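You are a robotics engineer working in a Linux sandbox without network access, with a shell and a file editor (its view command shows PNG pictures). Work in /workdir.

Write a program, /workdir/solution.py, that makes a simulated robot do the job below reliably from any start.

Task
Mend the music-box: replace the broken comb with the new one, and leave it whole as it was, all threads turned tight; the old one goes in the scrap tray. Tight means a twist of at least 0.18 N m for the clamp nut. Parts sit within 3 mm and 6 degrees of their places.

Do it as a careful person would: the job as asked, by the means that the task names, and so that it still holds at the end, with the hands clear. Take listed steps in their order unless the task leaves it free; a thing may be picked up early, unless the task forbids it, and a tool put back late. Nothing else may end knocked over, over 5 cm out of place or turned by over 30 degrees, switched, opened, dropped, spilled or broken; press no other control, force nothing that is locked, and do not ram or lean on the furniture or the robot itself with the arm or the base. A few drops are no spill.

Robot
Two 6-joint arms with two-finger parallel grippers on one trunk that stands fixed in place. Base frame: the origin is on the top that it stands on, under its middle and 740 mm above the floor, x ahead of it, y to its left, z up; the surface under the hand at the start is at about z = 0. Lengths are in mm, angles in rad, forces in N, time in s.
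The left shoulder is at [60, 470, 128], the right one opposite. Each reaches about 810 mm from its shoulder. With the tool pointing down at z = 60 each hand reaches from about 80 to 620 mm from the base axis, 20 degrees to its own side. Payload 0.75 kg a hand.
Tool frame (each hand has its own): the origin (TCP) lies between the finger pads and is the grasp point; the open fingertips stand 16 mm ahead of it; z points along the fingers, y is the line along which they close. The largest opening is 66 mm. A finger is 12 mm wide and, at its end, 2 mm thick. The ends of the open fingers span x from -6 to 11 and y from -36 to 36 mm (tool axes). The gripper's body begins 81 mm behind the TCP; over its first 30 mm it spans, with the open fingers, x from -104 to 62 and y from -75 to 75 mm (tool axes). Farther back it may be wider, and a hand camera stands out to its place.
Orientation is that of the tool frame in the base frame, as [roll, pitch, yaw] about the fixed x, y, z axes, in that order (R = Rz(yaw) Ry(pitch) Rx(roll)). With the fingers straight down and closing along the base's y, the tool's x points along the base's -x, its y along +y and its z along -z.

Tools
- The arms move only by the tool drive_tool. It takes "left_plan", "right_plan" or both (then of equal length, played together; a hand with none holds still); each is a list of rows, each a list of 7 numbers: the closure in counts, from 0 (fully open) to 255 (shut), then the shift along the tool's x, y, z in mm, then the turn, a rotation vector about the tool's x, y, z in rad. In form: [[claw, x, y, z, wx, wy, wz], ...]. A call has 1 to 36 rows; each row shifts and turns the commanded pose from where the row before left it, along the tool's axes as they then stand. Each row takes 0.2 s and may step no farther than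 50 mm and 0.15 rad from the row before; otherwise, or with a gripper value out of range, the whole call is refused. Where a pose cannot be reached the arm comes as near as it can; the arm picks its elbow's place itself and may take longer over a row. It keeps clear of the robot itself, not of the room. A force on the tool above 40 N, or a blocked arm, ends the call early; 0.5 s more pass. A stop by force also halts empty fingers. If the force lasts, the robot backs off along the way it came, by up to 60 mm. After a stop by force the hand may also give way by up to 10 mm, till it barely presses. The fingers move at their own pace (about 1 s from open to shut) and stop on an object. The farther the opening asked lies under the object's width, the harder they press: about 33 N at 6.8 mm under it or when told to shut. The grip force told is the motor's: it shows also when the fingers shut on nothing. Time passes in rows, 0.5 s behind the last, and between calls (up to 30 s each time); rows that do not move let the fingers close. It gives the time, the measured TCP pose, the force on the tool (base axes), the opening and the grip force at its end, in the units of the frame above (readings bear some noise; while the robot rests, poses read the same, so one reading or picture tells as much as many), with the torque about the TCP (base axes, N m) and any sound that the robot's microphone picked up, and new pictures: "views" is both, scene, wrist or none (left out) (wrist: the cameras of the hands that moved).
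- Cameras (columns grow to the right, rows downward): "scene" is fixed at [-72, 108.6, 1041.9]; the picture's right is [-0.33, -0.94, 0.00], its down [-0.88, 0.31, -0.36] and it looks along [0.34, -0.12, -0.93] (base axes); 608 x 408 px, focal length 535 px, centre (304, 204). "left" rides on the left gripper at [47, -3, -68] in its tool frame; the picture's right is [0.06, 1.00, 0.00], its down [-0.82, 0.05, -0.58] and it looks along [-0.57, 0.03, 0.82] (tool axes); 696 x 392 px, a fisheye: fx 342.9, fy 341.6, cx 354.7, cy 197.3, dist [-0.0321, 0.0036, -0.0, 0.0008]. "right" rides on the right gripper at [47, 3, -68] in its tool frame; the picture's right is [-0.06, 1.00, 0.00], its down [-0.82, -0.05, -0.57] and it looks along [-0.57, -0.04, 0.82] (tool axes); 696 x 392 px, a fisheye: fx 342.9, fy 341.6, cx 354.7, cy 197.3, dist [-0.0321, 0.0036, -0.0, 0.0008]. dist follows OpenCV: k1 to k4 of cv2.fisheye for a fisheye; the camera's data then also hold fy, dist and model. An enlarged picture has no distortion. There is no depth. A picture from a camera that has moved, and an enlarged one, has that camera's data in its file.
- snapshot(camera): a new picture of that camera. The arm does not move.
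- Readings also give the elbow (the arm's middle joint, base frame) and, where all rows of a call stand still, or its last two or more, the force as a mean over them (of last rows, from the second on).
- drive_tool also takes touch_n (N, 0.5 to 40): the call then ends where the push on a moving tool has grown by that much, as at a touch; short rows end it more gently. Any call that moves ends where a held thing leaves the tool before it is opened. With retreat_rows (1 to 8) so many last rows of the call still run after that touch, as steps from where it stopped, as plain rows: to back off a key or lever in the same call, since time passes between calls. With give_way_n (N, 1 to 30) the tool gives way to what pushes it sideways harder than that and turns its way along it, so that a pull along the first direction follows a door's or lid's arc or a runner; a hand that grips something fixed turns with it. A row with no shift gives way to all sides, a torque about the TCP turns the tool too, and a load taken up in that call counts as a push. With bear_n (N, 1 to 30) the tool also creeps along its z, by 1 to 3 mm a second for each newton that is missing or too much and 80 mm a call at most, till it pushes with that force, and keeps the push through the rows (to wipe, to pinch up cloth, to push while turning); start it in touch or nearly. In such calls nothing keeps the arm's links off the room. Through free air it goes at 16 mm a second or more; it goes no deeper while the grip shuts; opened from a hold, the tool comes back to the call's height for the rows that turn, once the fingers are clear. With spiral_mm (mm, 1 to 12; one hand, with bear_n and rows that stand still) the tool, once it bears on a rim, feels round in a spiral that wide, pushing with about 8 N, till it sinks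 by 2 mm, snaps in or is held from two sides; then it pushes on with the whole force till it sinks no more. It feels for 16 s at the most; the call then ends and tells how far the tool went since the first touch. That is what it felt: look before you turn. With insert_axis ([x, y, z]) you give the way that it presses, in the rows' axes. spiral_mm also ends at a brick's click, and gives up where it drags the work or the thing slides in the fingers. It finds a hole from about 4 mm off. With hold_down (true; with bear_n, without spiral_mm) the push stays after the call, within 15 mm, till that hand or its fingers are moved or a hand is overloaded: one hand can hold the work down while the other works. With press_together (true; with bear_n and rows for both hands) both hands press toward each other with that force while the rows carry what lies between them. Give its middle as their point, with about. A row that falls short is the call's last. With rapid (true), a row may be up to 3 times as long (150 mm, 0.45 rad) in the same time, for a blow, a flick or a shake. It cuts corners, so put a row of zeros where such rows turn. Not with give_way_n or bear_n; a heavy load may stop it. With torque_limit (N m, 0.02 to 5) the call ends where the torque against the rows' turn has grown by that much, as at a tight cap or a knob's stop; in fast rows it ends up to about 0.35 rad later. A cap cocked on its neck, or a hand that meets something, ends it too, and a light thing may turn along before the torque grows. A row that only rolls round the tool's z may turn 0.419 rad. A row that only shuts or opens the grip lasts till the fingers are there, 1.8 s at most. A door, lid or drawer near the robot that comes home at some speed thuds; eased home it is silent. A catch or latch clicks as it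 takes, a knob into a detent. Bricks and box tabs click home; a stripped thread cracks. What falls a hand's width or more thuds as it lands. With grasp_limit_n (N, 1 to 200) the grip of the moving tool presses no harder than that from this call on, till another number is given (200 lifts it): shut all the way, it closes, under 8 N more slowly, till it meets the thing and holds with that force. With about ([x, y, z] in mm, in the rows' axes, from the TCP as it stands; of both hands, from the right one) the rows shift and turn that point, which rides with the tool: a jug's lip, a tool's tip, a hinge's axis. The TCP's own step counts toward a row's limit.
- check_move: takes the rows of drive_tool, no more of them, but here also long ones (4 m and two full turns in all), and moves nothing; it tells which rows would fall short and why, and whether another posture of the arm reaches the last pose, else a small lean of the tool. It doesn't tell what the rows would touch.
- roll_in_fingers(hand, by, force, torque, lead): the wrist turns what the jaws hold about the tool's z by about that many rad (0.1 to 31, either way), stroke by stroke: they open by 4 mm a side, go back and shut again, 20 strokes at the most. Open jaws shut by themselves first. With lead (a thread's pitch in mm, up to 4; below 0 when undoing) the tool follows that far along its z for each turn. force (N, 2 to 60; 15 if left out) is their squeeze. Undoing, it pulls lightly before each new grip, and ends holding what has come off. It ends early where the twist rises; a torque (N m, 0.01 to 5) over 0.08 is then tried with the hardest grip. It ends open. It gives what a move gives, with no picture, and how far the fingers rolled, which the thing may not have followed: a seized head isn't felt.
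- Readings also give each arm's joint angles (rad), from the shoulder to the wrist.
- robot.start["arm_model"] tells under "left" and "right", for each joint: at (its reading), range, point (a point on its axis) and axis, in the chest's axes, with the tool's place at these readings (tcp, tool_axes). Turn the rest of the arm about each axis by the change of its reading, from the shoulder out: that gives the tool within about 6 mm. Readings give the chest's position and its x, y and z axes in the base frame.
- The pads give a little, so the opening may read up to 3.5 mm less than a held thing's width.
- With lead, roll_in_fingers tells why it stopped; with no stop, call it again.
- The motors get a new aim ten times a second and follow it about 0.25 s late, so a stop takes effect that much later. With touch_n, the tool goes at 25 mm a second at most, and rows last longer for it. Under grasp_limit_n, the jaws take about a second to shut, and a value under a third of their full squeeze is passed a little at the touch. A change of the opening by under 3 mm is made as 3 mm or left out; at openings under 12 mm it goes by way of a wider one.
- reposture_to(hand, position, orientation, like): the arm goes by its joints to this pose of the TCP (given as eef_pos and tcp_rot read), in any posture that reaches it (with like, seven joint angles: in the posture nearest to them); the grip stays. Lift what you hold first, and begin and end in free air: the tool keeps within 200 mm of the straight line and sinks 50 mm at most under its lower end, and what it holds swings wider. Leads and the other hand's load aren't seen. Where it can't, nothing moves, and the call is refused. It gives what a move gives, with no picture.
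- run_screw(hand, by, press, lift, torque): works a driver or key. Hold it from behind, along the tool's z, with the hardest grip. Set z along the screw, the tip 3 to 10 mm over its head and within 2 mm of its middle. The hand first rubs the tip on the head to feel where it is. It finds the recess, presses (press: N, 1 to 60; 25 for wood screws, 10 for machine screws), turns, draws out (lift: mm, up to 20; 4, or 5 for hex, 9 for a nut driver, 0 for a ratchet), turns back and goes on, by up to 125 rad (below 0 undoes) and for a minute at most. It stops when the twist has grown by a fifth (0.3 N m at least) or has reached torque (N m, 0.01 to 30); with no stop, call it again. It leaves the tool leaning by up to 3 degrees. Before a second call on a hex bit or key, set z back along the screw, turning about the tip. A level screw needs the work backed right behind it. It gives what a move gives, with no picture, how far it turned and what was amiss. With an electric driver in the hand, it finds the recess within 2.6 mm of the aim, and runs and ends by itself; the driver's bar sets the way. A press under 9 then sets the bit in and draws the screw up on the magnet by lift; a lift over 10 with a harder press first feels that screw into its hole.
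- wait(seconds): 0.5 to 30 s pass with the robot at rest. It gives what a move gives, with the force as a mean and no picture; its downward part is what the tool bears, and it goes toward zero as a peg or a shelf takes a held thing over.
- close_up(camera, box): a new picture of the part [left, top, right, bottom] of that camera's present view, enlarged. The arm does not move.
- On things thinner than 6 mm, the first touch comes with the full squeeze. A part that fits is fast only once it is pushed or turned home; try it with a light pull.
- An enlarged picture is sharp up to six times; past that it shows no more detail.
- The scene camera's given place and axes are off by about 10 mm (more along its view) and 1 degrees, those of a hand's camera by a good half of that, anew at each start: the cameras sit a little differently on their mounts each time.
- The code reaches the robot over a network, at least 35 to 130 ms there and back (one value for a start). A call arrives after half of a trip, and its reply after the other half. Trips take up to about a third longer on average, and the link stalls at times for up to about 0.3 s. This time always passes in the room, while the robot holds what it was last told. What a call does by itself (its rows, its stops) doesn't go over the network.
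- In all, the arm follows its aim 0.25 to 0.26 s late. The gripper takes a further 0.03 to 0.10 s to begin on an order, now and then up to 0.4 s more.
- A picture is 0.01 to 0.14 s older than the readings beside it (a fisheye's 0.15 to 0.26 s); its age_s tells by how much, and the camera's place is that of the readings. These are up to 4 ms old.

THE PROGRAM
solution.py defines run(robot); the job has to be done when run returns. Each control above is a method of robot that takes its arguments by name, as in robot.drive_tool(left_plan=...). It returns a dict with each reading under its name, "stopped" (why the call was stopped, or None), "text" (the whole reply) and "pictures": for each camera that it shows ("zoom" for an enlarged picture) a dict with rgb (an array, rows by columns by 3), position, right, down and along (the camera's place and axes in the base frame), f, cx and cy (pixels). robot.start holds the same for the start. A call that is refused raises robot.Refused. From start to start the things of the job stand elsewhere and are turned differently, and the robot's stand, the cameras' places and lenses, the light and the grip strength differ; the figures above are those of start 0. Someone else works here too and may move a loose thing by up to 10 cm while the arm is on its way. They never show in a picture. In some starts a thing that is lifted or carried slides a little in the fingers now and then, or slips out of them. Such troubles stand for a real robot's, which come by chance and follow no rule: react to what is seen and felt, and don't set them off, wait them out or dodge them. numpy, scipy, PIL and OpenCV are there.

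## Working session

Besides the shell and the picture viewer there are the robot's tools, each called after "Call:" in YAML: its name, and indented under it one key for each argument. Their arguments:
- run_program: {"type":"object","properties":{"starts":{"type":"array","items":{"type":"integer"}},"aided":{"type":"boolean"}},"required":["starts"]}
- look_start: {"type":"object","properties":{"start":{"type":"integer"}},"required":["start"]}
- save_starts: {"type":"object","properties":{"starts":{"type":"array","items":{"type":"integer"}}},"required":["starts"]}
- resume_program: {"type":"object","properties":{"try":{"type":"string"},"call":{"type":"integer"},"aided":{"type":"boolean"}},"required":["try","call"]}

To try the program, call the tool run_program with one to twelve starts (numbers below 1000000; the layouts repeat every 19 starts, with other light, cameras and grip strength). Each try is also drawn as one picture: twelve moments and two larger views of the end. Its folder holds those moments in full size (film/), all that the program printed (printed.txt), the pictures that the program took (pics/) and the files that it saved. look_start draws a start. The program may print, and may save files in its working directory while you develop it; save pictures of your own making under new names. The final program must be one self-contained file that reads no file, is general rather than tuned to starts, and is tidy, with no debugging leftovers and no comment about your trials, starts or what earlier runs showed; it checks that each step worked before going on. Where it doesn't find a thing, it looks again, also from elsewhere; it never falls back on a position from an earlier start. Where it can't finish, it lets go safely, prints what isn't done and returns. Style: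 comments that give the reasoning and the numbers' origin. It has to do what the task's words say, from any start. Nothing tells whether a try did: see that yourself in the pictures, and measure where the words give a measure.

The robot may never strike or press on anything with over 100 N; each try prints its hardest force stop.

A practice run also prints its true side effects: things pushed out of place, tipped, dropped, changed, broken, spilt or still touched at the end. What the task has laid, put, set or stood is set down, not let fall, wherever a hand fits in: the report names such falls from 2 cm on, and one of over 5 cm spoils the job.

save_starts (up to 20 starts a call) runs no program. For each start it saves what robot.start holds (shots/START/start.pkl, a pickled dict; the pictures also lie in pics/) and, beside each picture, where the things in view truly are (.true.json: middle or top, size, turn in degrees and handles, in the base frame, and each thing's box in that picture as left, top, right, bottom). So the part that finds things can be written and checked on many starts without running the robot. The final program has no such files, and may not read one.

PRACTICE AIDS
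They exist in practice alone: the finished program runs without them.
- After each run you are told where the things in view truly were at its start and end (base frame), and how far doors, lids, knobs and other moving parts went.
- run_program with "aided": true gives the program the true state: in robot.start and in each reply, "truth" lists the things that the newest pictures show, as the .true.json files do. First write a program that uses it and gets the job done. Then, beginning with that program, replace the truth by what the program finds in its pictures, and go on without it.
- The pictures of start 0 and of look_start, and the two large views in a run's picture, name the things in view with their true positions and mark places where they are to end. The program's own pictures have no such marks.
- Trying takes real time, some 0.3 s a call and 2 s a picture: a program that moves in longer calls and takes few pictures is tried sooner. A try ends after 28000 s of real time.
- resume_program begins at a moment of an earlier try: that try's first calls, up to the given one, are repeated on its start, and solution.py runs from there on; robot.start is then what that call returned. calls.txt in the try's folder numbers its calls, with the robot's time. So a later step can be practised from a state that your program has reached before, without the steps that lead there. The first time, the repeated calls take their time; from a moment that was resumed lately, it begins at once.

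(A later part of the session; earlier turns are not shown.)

Call:
run_program:
  starts: [166,167,168,169,170,171,172,173,174,175,176,178]

```text
start 166: the program ran to its end; ended at 853 s after 564 calls; force stops 0; side effects: none; picture: runs/085_start166/film.png
truly, at the start (base frame, mm): musical box middle [215.0, -108.0, 40.0], turned -67.0 degrees; new comb middle [297.0, -424.0, 5.0], turned 10.0 degrees; clamp bar middle [182.0, -122.0, 56.0], turned -67.0 degrees; clamp nut middle [166.0, -83.0, 67.0], turned -67.0 degrees; clamp nut middle [198.0, -161.0, 67.0], turned -67.0 degrees; broken comb middle [201.0, -114.0, 47.0], turned -67.0 degrees; scrap tray inside top [222.0, 241.0, 4.0], turned -83.0 degrees; leaflet middle [522.0, -82.0, 133.0], turned -88.0 degrees; scrap tray middle [222.0, 241.0, 13.0], turned -83.0 degrees
truly, at the end (base frame, mm): musical box middle [215.0, -109.0, 40.0], turned -67.0 degrees; new comb middle [201.0, -114.0, 47.0], turned -68.0 degrees; clamp bar middle [182.0, -122.0, 56.0], turned -67.0 degrees; clamp nut middle [165.0, -84.0, 67.0], turned -123.0 degrees; clamp nut middle [198.0, -162.0, 67.0], turned -70.0 degrees; broken comb middle [233.0, 231.0, 9.0], turned -83.0 degrees; scrap tray inside top [222.0, 241.0, 4.0], turned -83.0 degrees; scrap tray middle [222.0, 241.0, 13.0], turned -83.0 degrees; leaflet middle [522.0, -82.0, 133.0], turned -88.0 degrees
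The music-box is mended.

start 167: the program ran to its end; ended at 1003 s after 621 calls; force stops 0; side effects: none; picture: runs/085_start167/film.png
truly, at the start (base frame, mm): musical box middle [225.0, -81.0, 40.0], turned -131.0 degrees; new comb middle [259.0, -342.0, 5.0], turned 16.0 degrees; clamp bar middle [198.0, -58.0, 56.0], turned -131.0 degrees; clamp nut middle [225.0, -26.0, 67.0], turned -131.0 degrees; clamp nut middle [170.0, -90.0, 67.0], turned -131.0 degrees; broken comb middle [214.0, -72.0, 47.0], turned -131.0 degrees; scrap tray inside top [374.0, 297.0, 4.0], turned -77.0 degrees; leaflet middle [570.0, -115.0, 133.0], turned -87.0 degrees; scrap tray middle [374.0, 297.0, 13.0], turned -77.0 degrees
truly, at the end (base frame, mm): musical box middle [224.0, -84.0, 40.0], turned -130.0 degrees; new comb middle [212.0, -75.0, 47.0], turned -131.0 degrees; clamp bar middle [197.0, -59.0, 56.0], turned -130.0 degrees; clamp nut middle [224.0, -28.0, 67.0], turned 167.0 degrees; clamp nut middle [170.0, -92.0, 67.0], turned 156.0 degrees; broken comb middle [364.0, 302.0, 9.0], turned 102.0 degrees; scrap tray inside top [374.0, 297.0, 4.0], turned -77.0 degrees; scrap tray middle [374.0, 297.0, 13.0], turned -77.0 degrees; leaflet middle [570.0, -115.0, 133.0], turned -87.0 degrees
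The music-box is mended.

start 168: the program ran to its end; ended at 497 s after 296 calls; force stops 0; side effects: none; picture: runs/085_start168/film.png
truly, at the start (base frame, mm): musical box middle [210.0, 0.0, 40.0], turned -58.0 degrees; new comb middle [299.0, -281.0, 5.0], turned 23.0 degrees; clamp bar middle [180.0, -19.0, 56.0], turned -58.0 degrees; clamp nut middle [158.0, 17.0, 67.0], turned -58.0 degrees; clamp nut middle [202.0, -55.0, 67.0], turned -58.0 degrees; broken comb middle [198.0, -8.0, 47.0], turned -58.0 degrees; scrap tray inside top [316.0, 359.0, 4.0], turned -58.0 degrees; leaflet middle [585.0, 105.0, 133.0], turned -85.0 degrees; scrap tray middle [316.0, 359.0, 13.0], turned -58.0 degrees
truly, at the end (base frame, mm): musical box middle [211.0, 0.0, 40.0], turned -58.0 degrees; new comb middle [299.0, -281.0, 5.0], turned 23.0 degrees; clamp bar middle [138.0, -161.0, 4.0], turned -57.0 degrees; clamp nut middle [128.0, 66.0, 33.0], turned 119.0 degrees; clamp nut middle [232.0, -102.0, 33.0], turned -92.0 degrees; broken comb middle [198.0, 41.0, 50.0], turned -58.0 degrees; scrap tray inside top [316.0, 359.0, 4.0], turned -58.0 degrees; scrap tray middle [316.0, 359.0, 13.0], turned -58.0 degrees
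Trouble: the broken comb has slipped out of the left hand.
Trouble: there is no room to put the broken comb down.
Trouble: there is no room to put the broken comb down.
Trouble: there is no room to put the broken comb down.
Trouble: there is no room to put the broken comb down.
Trouble: there is no room to put the broken comb down.
Trouble: there is no room to put the broken comb down.
Trouble: there is no room to put the broken comb down.
Trouble: there is no room to put the broken comb down.
Trouble: there is no room to put the broken comb down.
Trouble: there is no room to put the broken comb down.
Trouble: there is no room to put the broken comb down.
Not done: put the broken comb in the scrap tray; fit the new comb; put back the clamp bar; tighten the right nut; tighten the left nut.

start 169: the program ran to its end; ended at 1088 s after 705 calls; force stops 0; side effects: none; picture: runs/085_start169/film.png
truly, at the start (base frame, mm): musical box middle [247.0, -10.0, 40.0], turned -89.0 degrees; new comb middle [246.0, -274.0, 5.0], turned 30.0 degrees; clamp bar middle [211.0, -10.0, 56.0], turned -89.0 degrees; clamp nut middle [210.0, 32.0, 67.0], turned -89.0 degrees; clamp nut middle [212.0, -52.0, 67.0], turned -89.0 degrees; broken comb middle [232.0, -10.0, 47.0], turned -89.0 degrees; scrap tray inside top [194.0, 287.0, 4.0], turned -118.0 degrees; leaflet middle [481.0, -49.0, 133.0], turned -91.0 degrees; scrap tray middle [194.0, 287.0, 13.0], turned -118.0 degrees
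truly, at the end (base frame, mm): musical box middle [247.0, -10.0, 40.0], turned -89.0 degrees; new comb middle [233.0, -9.0, 47.0], turned -89.0 degrees; clamp bar middle [211.0, -11.0, 56.0], turned -89.0 degrees; clamp nut middle [210.0, 31.0, 67.0], turned 11.0 degrees; clamp nut middle [212.0, -53.0, 67.0], turned 150.0 degrees; broken comb middle [195.0, 298.0, 9.0], turned 62.0 degrees; scrap tray inside top [194.0, 287.0, 4.0], turned -118.0 degrees; scrap tray middle [194.0, 287.0, 13.0], turned -118.0 degrees
Trouble: the new comb does not show between the fingers.
Trouble: the clamp bar is not right down on its seat.
The music-box is mended.

start 170: the program ran to its end; ended at 1038 s after 698 calls; force stops 0; side effects: none; picture: runs/085_start170/film.png
truly, at the start (base frame, mm): musical box middle [349.0, -46.0, 40.0], turned -73.0 degrees; new comb middle [365.0, -396.0, 5.0], turned -161.0 degrees; clamp bar middle [314.0, -56.0, 56.0], turned -73.0 degrees; clamp nut middle [302.0, -16.0, 67.0], turned -73.0 degrees; clamp nut middle [326.0, -96.0, 67.0], turned -73.0 degrees; broken comb middle [334.0, -50.0, 47.0], turned -73.0 degrees; scrap tray inside top [281.0, 301.0, 4.0], turned -109.0 degrees; leaflet middle [635.0, -146.0, 133.0], turned -92.0 degrees; scrap tray middle [281.0, 301.0, 13.0], turned -109.0 degrees
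truly, at the end (base frame, mm): musical box middle [348.0, -44.0, 40.0], turned -73.0 degrees; new comb middle [335.0, -49.0, 47.0], turned -74.0 degrees; clamp bar middle [314.0, -55.0, 56.0], turned -73.0 degrees; clamp nut middle [302.0, -14.0, 67.0], turned -94.0 degrees; clamp nut middle [326.0, -95.0, 67.0], turned -87.0 degrees; broken comb middle [284.0, 287.0, 9.0], turned -109.0 degrees; scrap tray inside top [281.0, 301.0, 4.0], turned -109.0 degrees; scrap tray middle [281.0, 301.0, 13.0], turned -109.0 degrees
Trouble: the broken comb is not square in the fingers.
Trouble: the new comb does not show between the fingers.
The music-box is mended.

start 171: the program ran to its end; ended at 1025 s after 621 calls; force stops 0; side effects: none; picture: runs/085_start171/film.png
truly, at the start (base frame, mm): musical box middle [203.0, -20.0, 40.0], turned -65.0 degrees; new comb middle [418.0, -257.0, 5.0], turned -79.0 degrees; clamp bar middle [170.0, -35.0, 56.0], turned -65.0 degrees; clamp nut middle [153.0, 3.0, 67.0], turned -65.0 degrees; clamp nut middle [188.0, -73.0, 67.0], turned -65.0 degrees; broken comb middle [190.0, -26.0, 47.0], turned -65.0 degrees; scrap tray inside top [280.0, 302.0, 4.0], turned -104.0 degrees; leaflet middle [610.0, 67.0, 133.0], turned -81.0 degrees; scrap tray middle [280.0, 302.0, 13.0], turned -104.0 degrees
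truly, at the end (base frame, mm): musical box middle [203.0, -19.0, 40.0], turned -65.0 degrees; new comb middle [189.0, -25.0, 47.0], turned -65.0 degrees; clamp bar middle [170.0, -35.0, 56.0], turned -65.0 degrees; clamp nut middle [153.0, 3.0, 67.0], turned 82.0 degrees; clamp nut middle [188.0, -73.0, 67.0], turned -60.0 degrees; broken comb middle [281.0, 313.0, 9.0], turned 77.0 degrees; scrap tray inside top [283.0, 301.0, 4.0], turned -103.0 degrees; scrap tray middle [283.0, 301.0, 13.0], turned -103.0 degrees
The music-box is mended.

start 172: the program ran to its end; ended at 1113 s after 719 calls; force stops 0; side effects: none; picture: runs/085_start172/film.png
truly, at the start (base frame, mm): musical box middle [298.0, 88.0, 40.0], turned -119.0 degrees; new comb middle [210.0, -271.0, 5.0], turned -101.0 degrees; clamp bar middle [267.0, 105.0, 56.0], turned -119.0 degrees; clamp nut middle [287.0, 142.0, 67.0], turned -119.0 degrees; clamp nut middle [246.0, 69.0, 67.0], turned -119.0 degrees; broken comb middle [285.0, 95.0, 47.0], turned -119.0 degrees; scrap tray inside top [307.0, 392.0, 4.0], turned -76.0 degrees; scrap tray middle [307.0, 392.0, 13.0], turned -76.0 degrees; leaflet middle [583.0, 95.0, 133.0], turned -93.0 degrees
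truly, at the end (base frame, mm): musical box middle [296.0, 90.0, 40.0], turned -120.0 degrees; new comb middle [283.0, 97.0, 47.0], turned -120.0 degrees; clamp bar middle [265.0, 109.0, 56.0], turned -120.0 degrees; clamp nut middle [286.0, 145.0, 67.0], turned -58.0 degrees; clamp nut middle [244.0, 72.0, 67.0], turned -50.0 degrees; broken comb middle [301.0, 399.0, 9.0], turned 103.0 degrees; scrap tray inside top [307.0, 392.0, 4.0], turned -76.0 degrees; scrap tray middle [307.0, 392.0, 13.0], turned -76.0 degrees
Trouble: the jaws shut to 25.7 mm on the broken comb.
Trouble: the new comb is out of the right hand's reach.
Trouble: the jaws shut to 0.0 mm on the new comb.
The music-box is mended.

start 173: the program ran to its end; ended at 955 s after 616 calls; force stops 0; side effects: none; picture: runs/085_start173/film.png
truly, at the start (base frame, mm): musical box middle [208.0, 96.0, 40.0], turned -88.0 degrees; new comb middle [278.0, -145.0, 5.0], turned -20.0 degrees; clamp bar middle [172.0, 95.0, 56.0], turned -88.0 degrees; clamp nut middle [171.0, 137.0, 67.0], turned -88.0 degrees; clamp nut middle [173.0, 53.0, 67.0], turned -88.0 degrees; broken comb middle [193.0, 96.0, 47.0], turned -88.0 degrees; scrap tray inside top [311.0, 406.0, 4.0], turned -73.0 degrees; scrap tray middle [311.0, 406.0, 13.0], turned -73.0 degrees; leaflet middle [508.0, 12.0, 133.0], turned -92.0 degrees
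truly, at the end (base frame, mm): musical box middle [205.0, 98.0, 40.0], turned -89.0 degrees; new comb middle [190.0, 99.0, 47.0], turned -90.0 degrees; clamp bar middle [169.0, 98.0, 56.0], turned -90.0 degrees; clamp nut middle [169.0, 140.0, 67.0], turned 9.0 degrees; clamp nut middle [170.0, 56.0, 67.0], turned 30.0 degrees; broken comb middle [304.0, 414.0, 9.0], turned 105.0 degrees; scrap tray inside top [311.0, 406.0, 4.0], turned -73.0 degrees; scrap tray middle [311.0, 406.0, 13.0], turned -73.0 degrees
Trouble: the broken comb is not square in the fingers.
The music-box is mended.

start 174: the program ran to its end; ended at 954 s after 601 calls; force stops 0; side effects: none; picture: runs/085_start174/film.png
truly, at the start (base frame, mm): musical box middle [234.0, -164.0, 40.0], turned -76.0 degrees; new comb middle [270.0, -414.0, 5.0], turned 144.0 degrees; clamp bar middle [200.0, -173.0, 56.0], turned -76.0 degrees; clamp nut middle [189.0, -132.0, 67.0], turned -76.0 degrees; clamp nut middle [210.0, -214.0, 67.0], turned -76.0 degrees; broken comb middle [220.0, -168.0, 47.0], turned -76.0 degrees; scrap tray inside top [210.0, 210.0, 4.0], turned -58.0 degrees; leaflet middle [495.0, -81.0, 133.0], turned -88.0 degrees; scrap tray middle [210.0, 210.0, 13.0], turned -58.0 degrees
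truly, at the end (base frame, mm): musical box middle [234.0, -165.0, 40.0], turned -75.0 degrees; new comb middle [219.0, -169.0, 47.0], turned -76.0 degrees; clamp bar middle [198.0, -174.0, 56.0], turned -76.0 degrees; clamp nut middle [188.0, -133.0, 67.0], turned -110.0 degrees; clamp nut middle [209.0, -214.0, 67.0], turned -103.0 degrees; broken comb middle [209.0, 200.0, 9.0], turned 122.0 degrees; scrap tray inside top [210.0, 210.0, 4.0], turned -58.0 degrees; scrap tray middle [210.0, 210.0, 13.0], turned -58.0 degrees; leaflet middle [495.0, -81.0, 133.0], turned -88.0 degrees
The music-box is mended.

start 175: the program ran to its end; ended at 939 s after 574 calls; force stops 0; side effects: none; picture: runs/085_start175/film.png
truly, at the start (base frame, mm): musical box middle [291.0, -99.0, 40.0], turned -101.0 degrees; new comb middle [296.0, -357.0, 5.0], turned -132.0 degrees; clamp bar middle [256.0, -92.0, 56.0], turned -101.0 degrees; clamp nut middle [264.0, -51.0, 67.0], turned -101.0 degrees; clamp nut middle [248.0, -133.0, 67.0], turned -101.0 degrees; broken comb middle [277.0, -96.0, 47.0], turned -101.0 degrees; scrap tray inside top [253.0, 237.0, 4.0], turned -122.0 degrees; leaflet middle [547.0, -94.0, 133.0], turned -88.0 degrees; scrap tray middle [253.0, 237.0, 13.0], turned -122.0 degrees
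truly, at the end (base frame, mm): musical box middle [289.0, -100.0, 40.0], turned -100.0 degrees; new comb middle [274.0, -98.0, 47.0], turned -101.0 degrees; clamp bar middle [253.0, -95.0, 56.0], turned -100.0 degrees; clamp nut middle [261.0, -53.0, 67.0], turned -129.0 degrees; clamp nut middle [246.0, -135.0, 67.0], turned -144.0 degrees; broken comb middle [260.0, 227.0, 9.0], turned -121.0 degrees; scrap tray inside top [253.0, 237.0, 4.0], turned -122.0 degrees; scrap tray middle [253.0, 237.0, 13.0], turned -122.0 degrees
The music-box is mended.

start 176: the program ran to its end; ended at 870 s after 575 calls; force stops 0; side effects: none; picture: runs/085_start176/film.png
truly, at the start (base frame, mm): musical box middle [268.0, -22.0, 40.0], turned -75.0 degrees; new comb middle [413.0, -294.0, 5.0], turned -124.0 degrees; clamp bar middle [234.0, -31.0, 56.0], turned -75.0 degrees; clamp nut middle [223.0, 9.0, 67.0], turned -75.0 degrees; clamp nut middle [245.0, -72.0, 67.0], turned -75.0 degrees; broken comb middle [254.0, -26.0, 47.0], turned -75.0 degrees; scrap tray inside top [208.0, 303.0, 4.0], turned -80.0 degrees; leaflet middle [560.0, 23.0, 133.0], turned -100.0 degrees; scrap tray middle [208.0, 303.0, 13.0], turned -80.0 degrees
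truly, at the end (base frame, mm): musical box middle [268.0, -22.0, 40.0], turned -75.0 degrees; new comb middle [253.0, -26.0, 47.0], turned -75.0 degrees; clamp bar middle [232.0, -32.0, 56.0], turned -75.0 degrees; clamp nut middle [222.0, 10.0, 67.0], turned 40.0 degrees; clamp nut middle [244.0, -71.0, 67.0], turned -76.0 degrees; broken comb middle [204.0, 310.0, 9.0], turned 100.0 degrees; scrap tray inside top [208.0, 303.0, 4.0], turned -80.0 degrees; scrap tray middle [208.0, 303.0, 13.0], turned -80.0 degrees
The music-box is mended.

start 178: the program ran to its end; ended at 1150 s after 736 calls; force stops 1, the hardest at 40 N; side effects: none; picture: runs/085_start178/film.png
truly, at the start (base frame, mm): musical box middle [241.0, 16.0, 40.0], turned -115.0 degrees; new comb middle [289.0, -271.0, 5.0], turned -109.0 degrees; clamp bar middle [208.0, 32.0, 56.0], turned -115.0 degrees; clamp nut middle [226.0, 70.0, 67.0], turned -115.0 degrees; clamp nut middle [191.0, -6.0, 67.0], turned -115.0 degrees; broken comb middle [228.0, 23.0, 47.0], turned -115.0 degrees; scrap tray inside top [280.0, 338.0, 4.0], turned -96.0 degrees; leaflet middle [532.0, 56.0, 133.0], turned -99.0 degrees; scrap tray middle [280.0, 338.0, 13.0], turned -96.0 degrees
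truly, at the end (base frame, mm): musical box middle [240.0, -2.0, 40.0], turned -111.0 degrees; new comb middle [226.0, 4.0, 47.0], turned -111.0 degrees; clamp bar middle [206.0, 12.0, 56.0], turned -111.0 degrees; clamp nut middle [221.0, 51.0, 67.0], turned -80.0 degrees; clamp nut middle [191.0, -28.0, 67.0], turned 129.0 degrees; broken comb middle [279.0, 346.0, 9.0], turned 84.0 degrees; scrap tray inside top [280.0, 338.0, 4.0], turned -96.0 degrees; scrap tray middle [280.0, 338.0, 13.0], turned -96.0 degrees
Trouble: the jaws shut to 0.0 mm on the broken comb.
Trouble: the new comb has slipped out of the right hand.
Trouble: the clamp bar has slipped out of the left hand.
Trouble: the jaws shut to 0.0 mm on the clamp bar.
Trouble: the jaws shut to 0.0 mm on the clamp bar.
Trouble: the jaws shut to 0.0 mm on the clamp bar.
The music-box is mended.
```

```bash
cd /workdir && ls && wc -l solution.py src/*.py && diff -rq src dev/src_v13 && ls runs | tail -15 && cat runs/085_start168/printed.txt | cut -c1-200 | tail -30
```

```text
__pycache__
dev
old
pics
runs
shots
solution.py
src
start0
  2263 solution.py
    93 src/10_geometry.py
   344 src/20_vision.py
   384 src/30_models.py
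   282 src/40_hand.py
   218 src/50_sight.py
   685 src/60_handling.py
   273 src/70_job.py
  4542 total
082_start159
083_start159
084_start159
085_start166
085_start167
085_start168
085_start169
085_start170
085_start171
085_start172
085_start173
085_start174
085_start175
085_start176
085_start178
Trouble: the broken comb has slipped out of the left hand.
Trouble: there is no room to put the broken comb down.
Trouble: there is no room to put the broken comb down.
Trouble: there is no room to put the broken comb down.
Trouble: there is no room to put the broken comb down.
Trouble: there is no room to put the broken comb down.
Trouble: there is no room to put the broken comb down.
Trouble: there is no room to put the broken comb down.
Trouble: there is no room to put the broken comb down.
Trouble: there is no room to put the broken comb down.
Trouble: there is no room to put the broken comb down.
Trouble: there is no room to put the broken comb down.
Not done: put the broken comb in the scrap tray; fit the new comb; put back the clamp bar; tighten the right nut; tighten the left nut.
```

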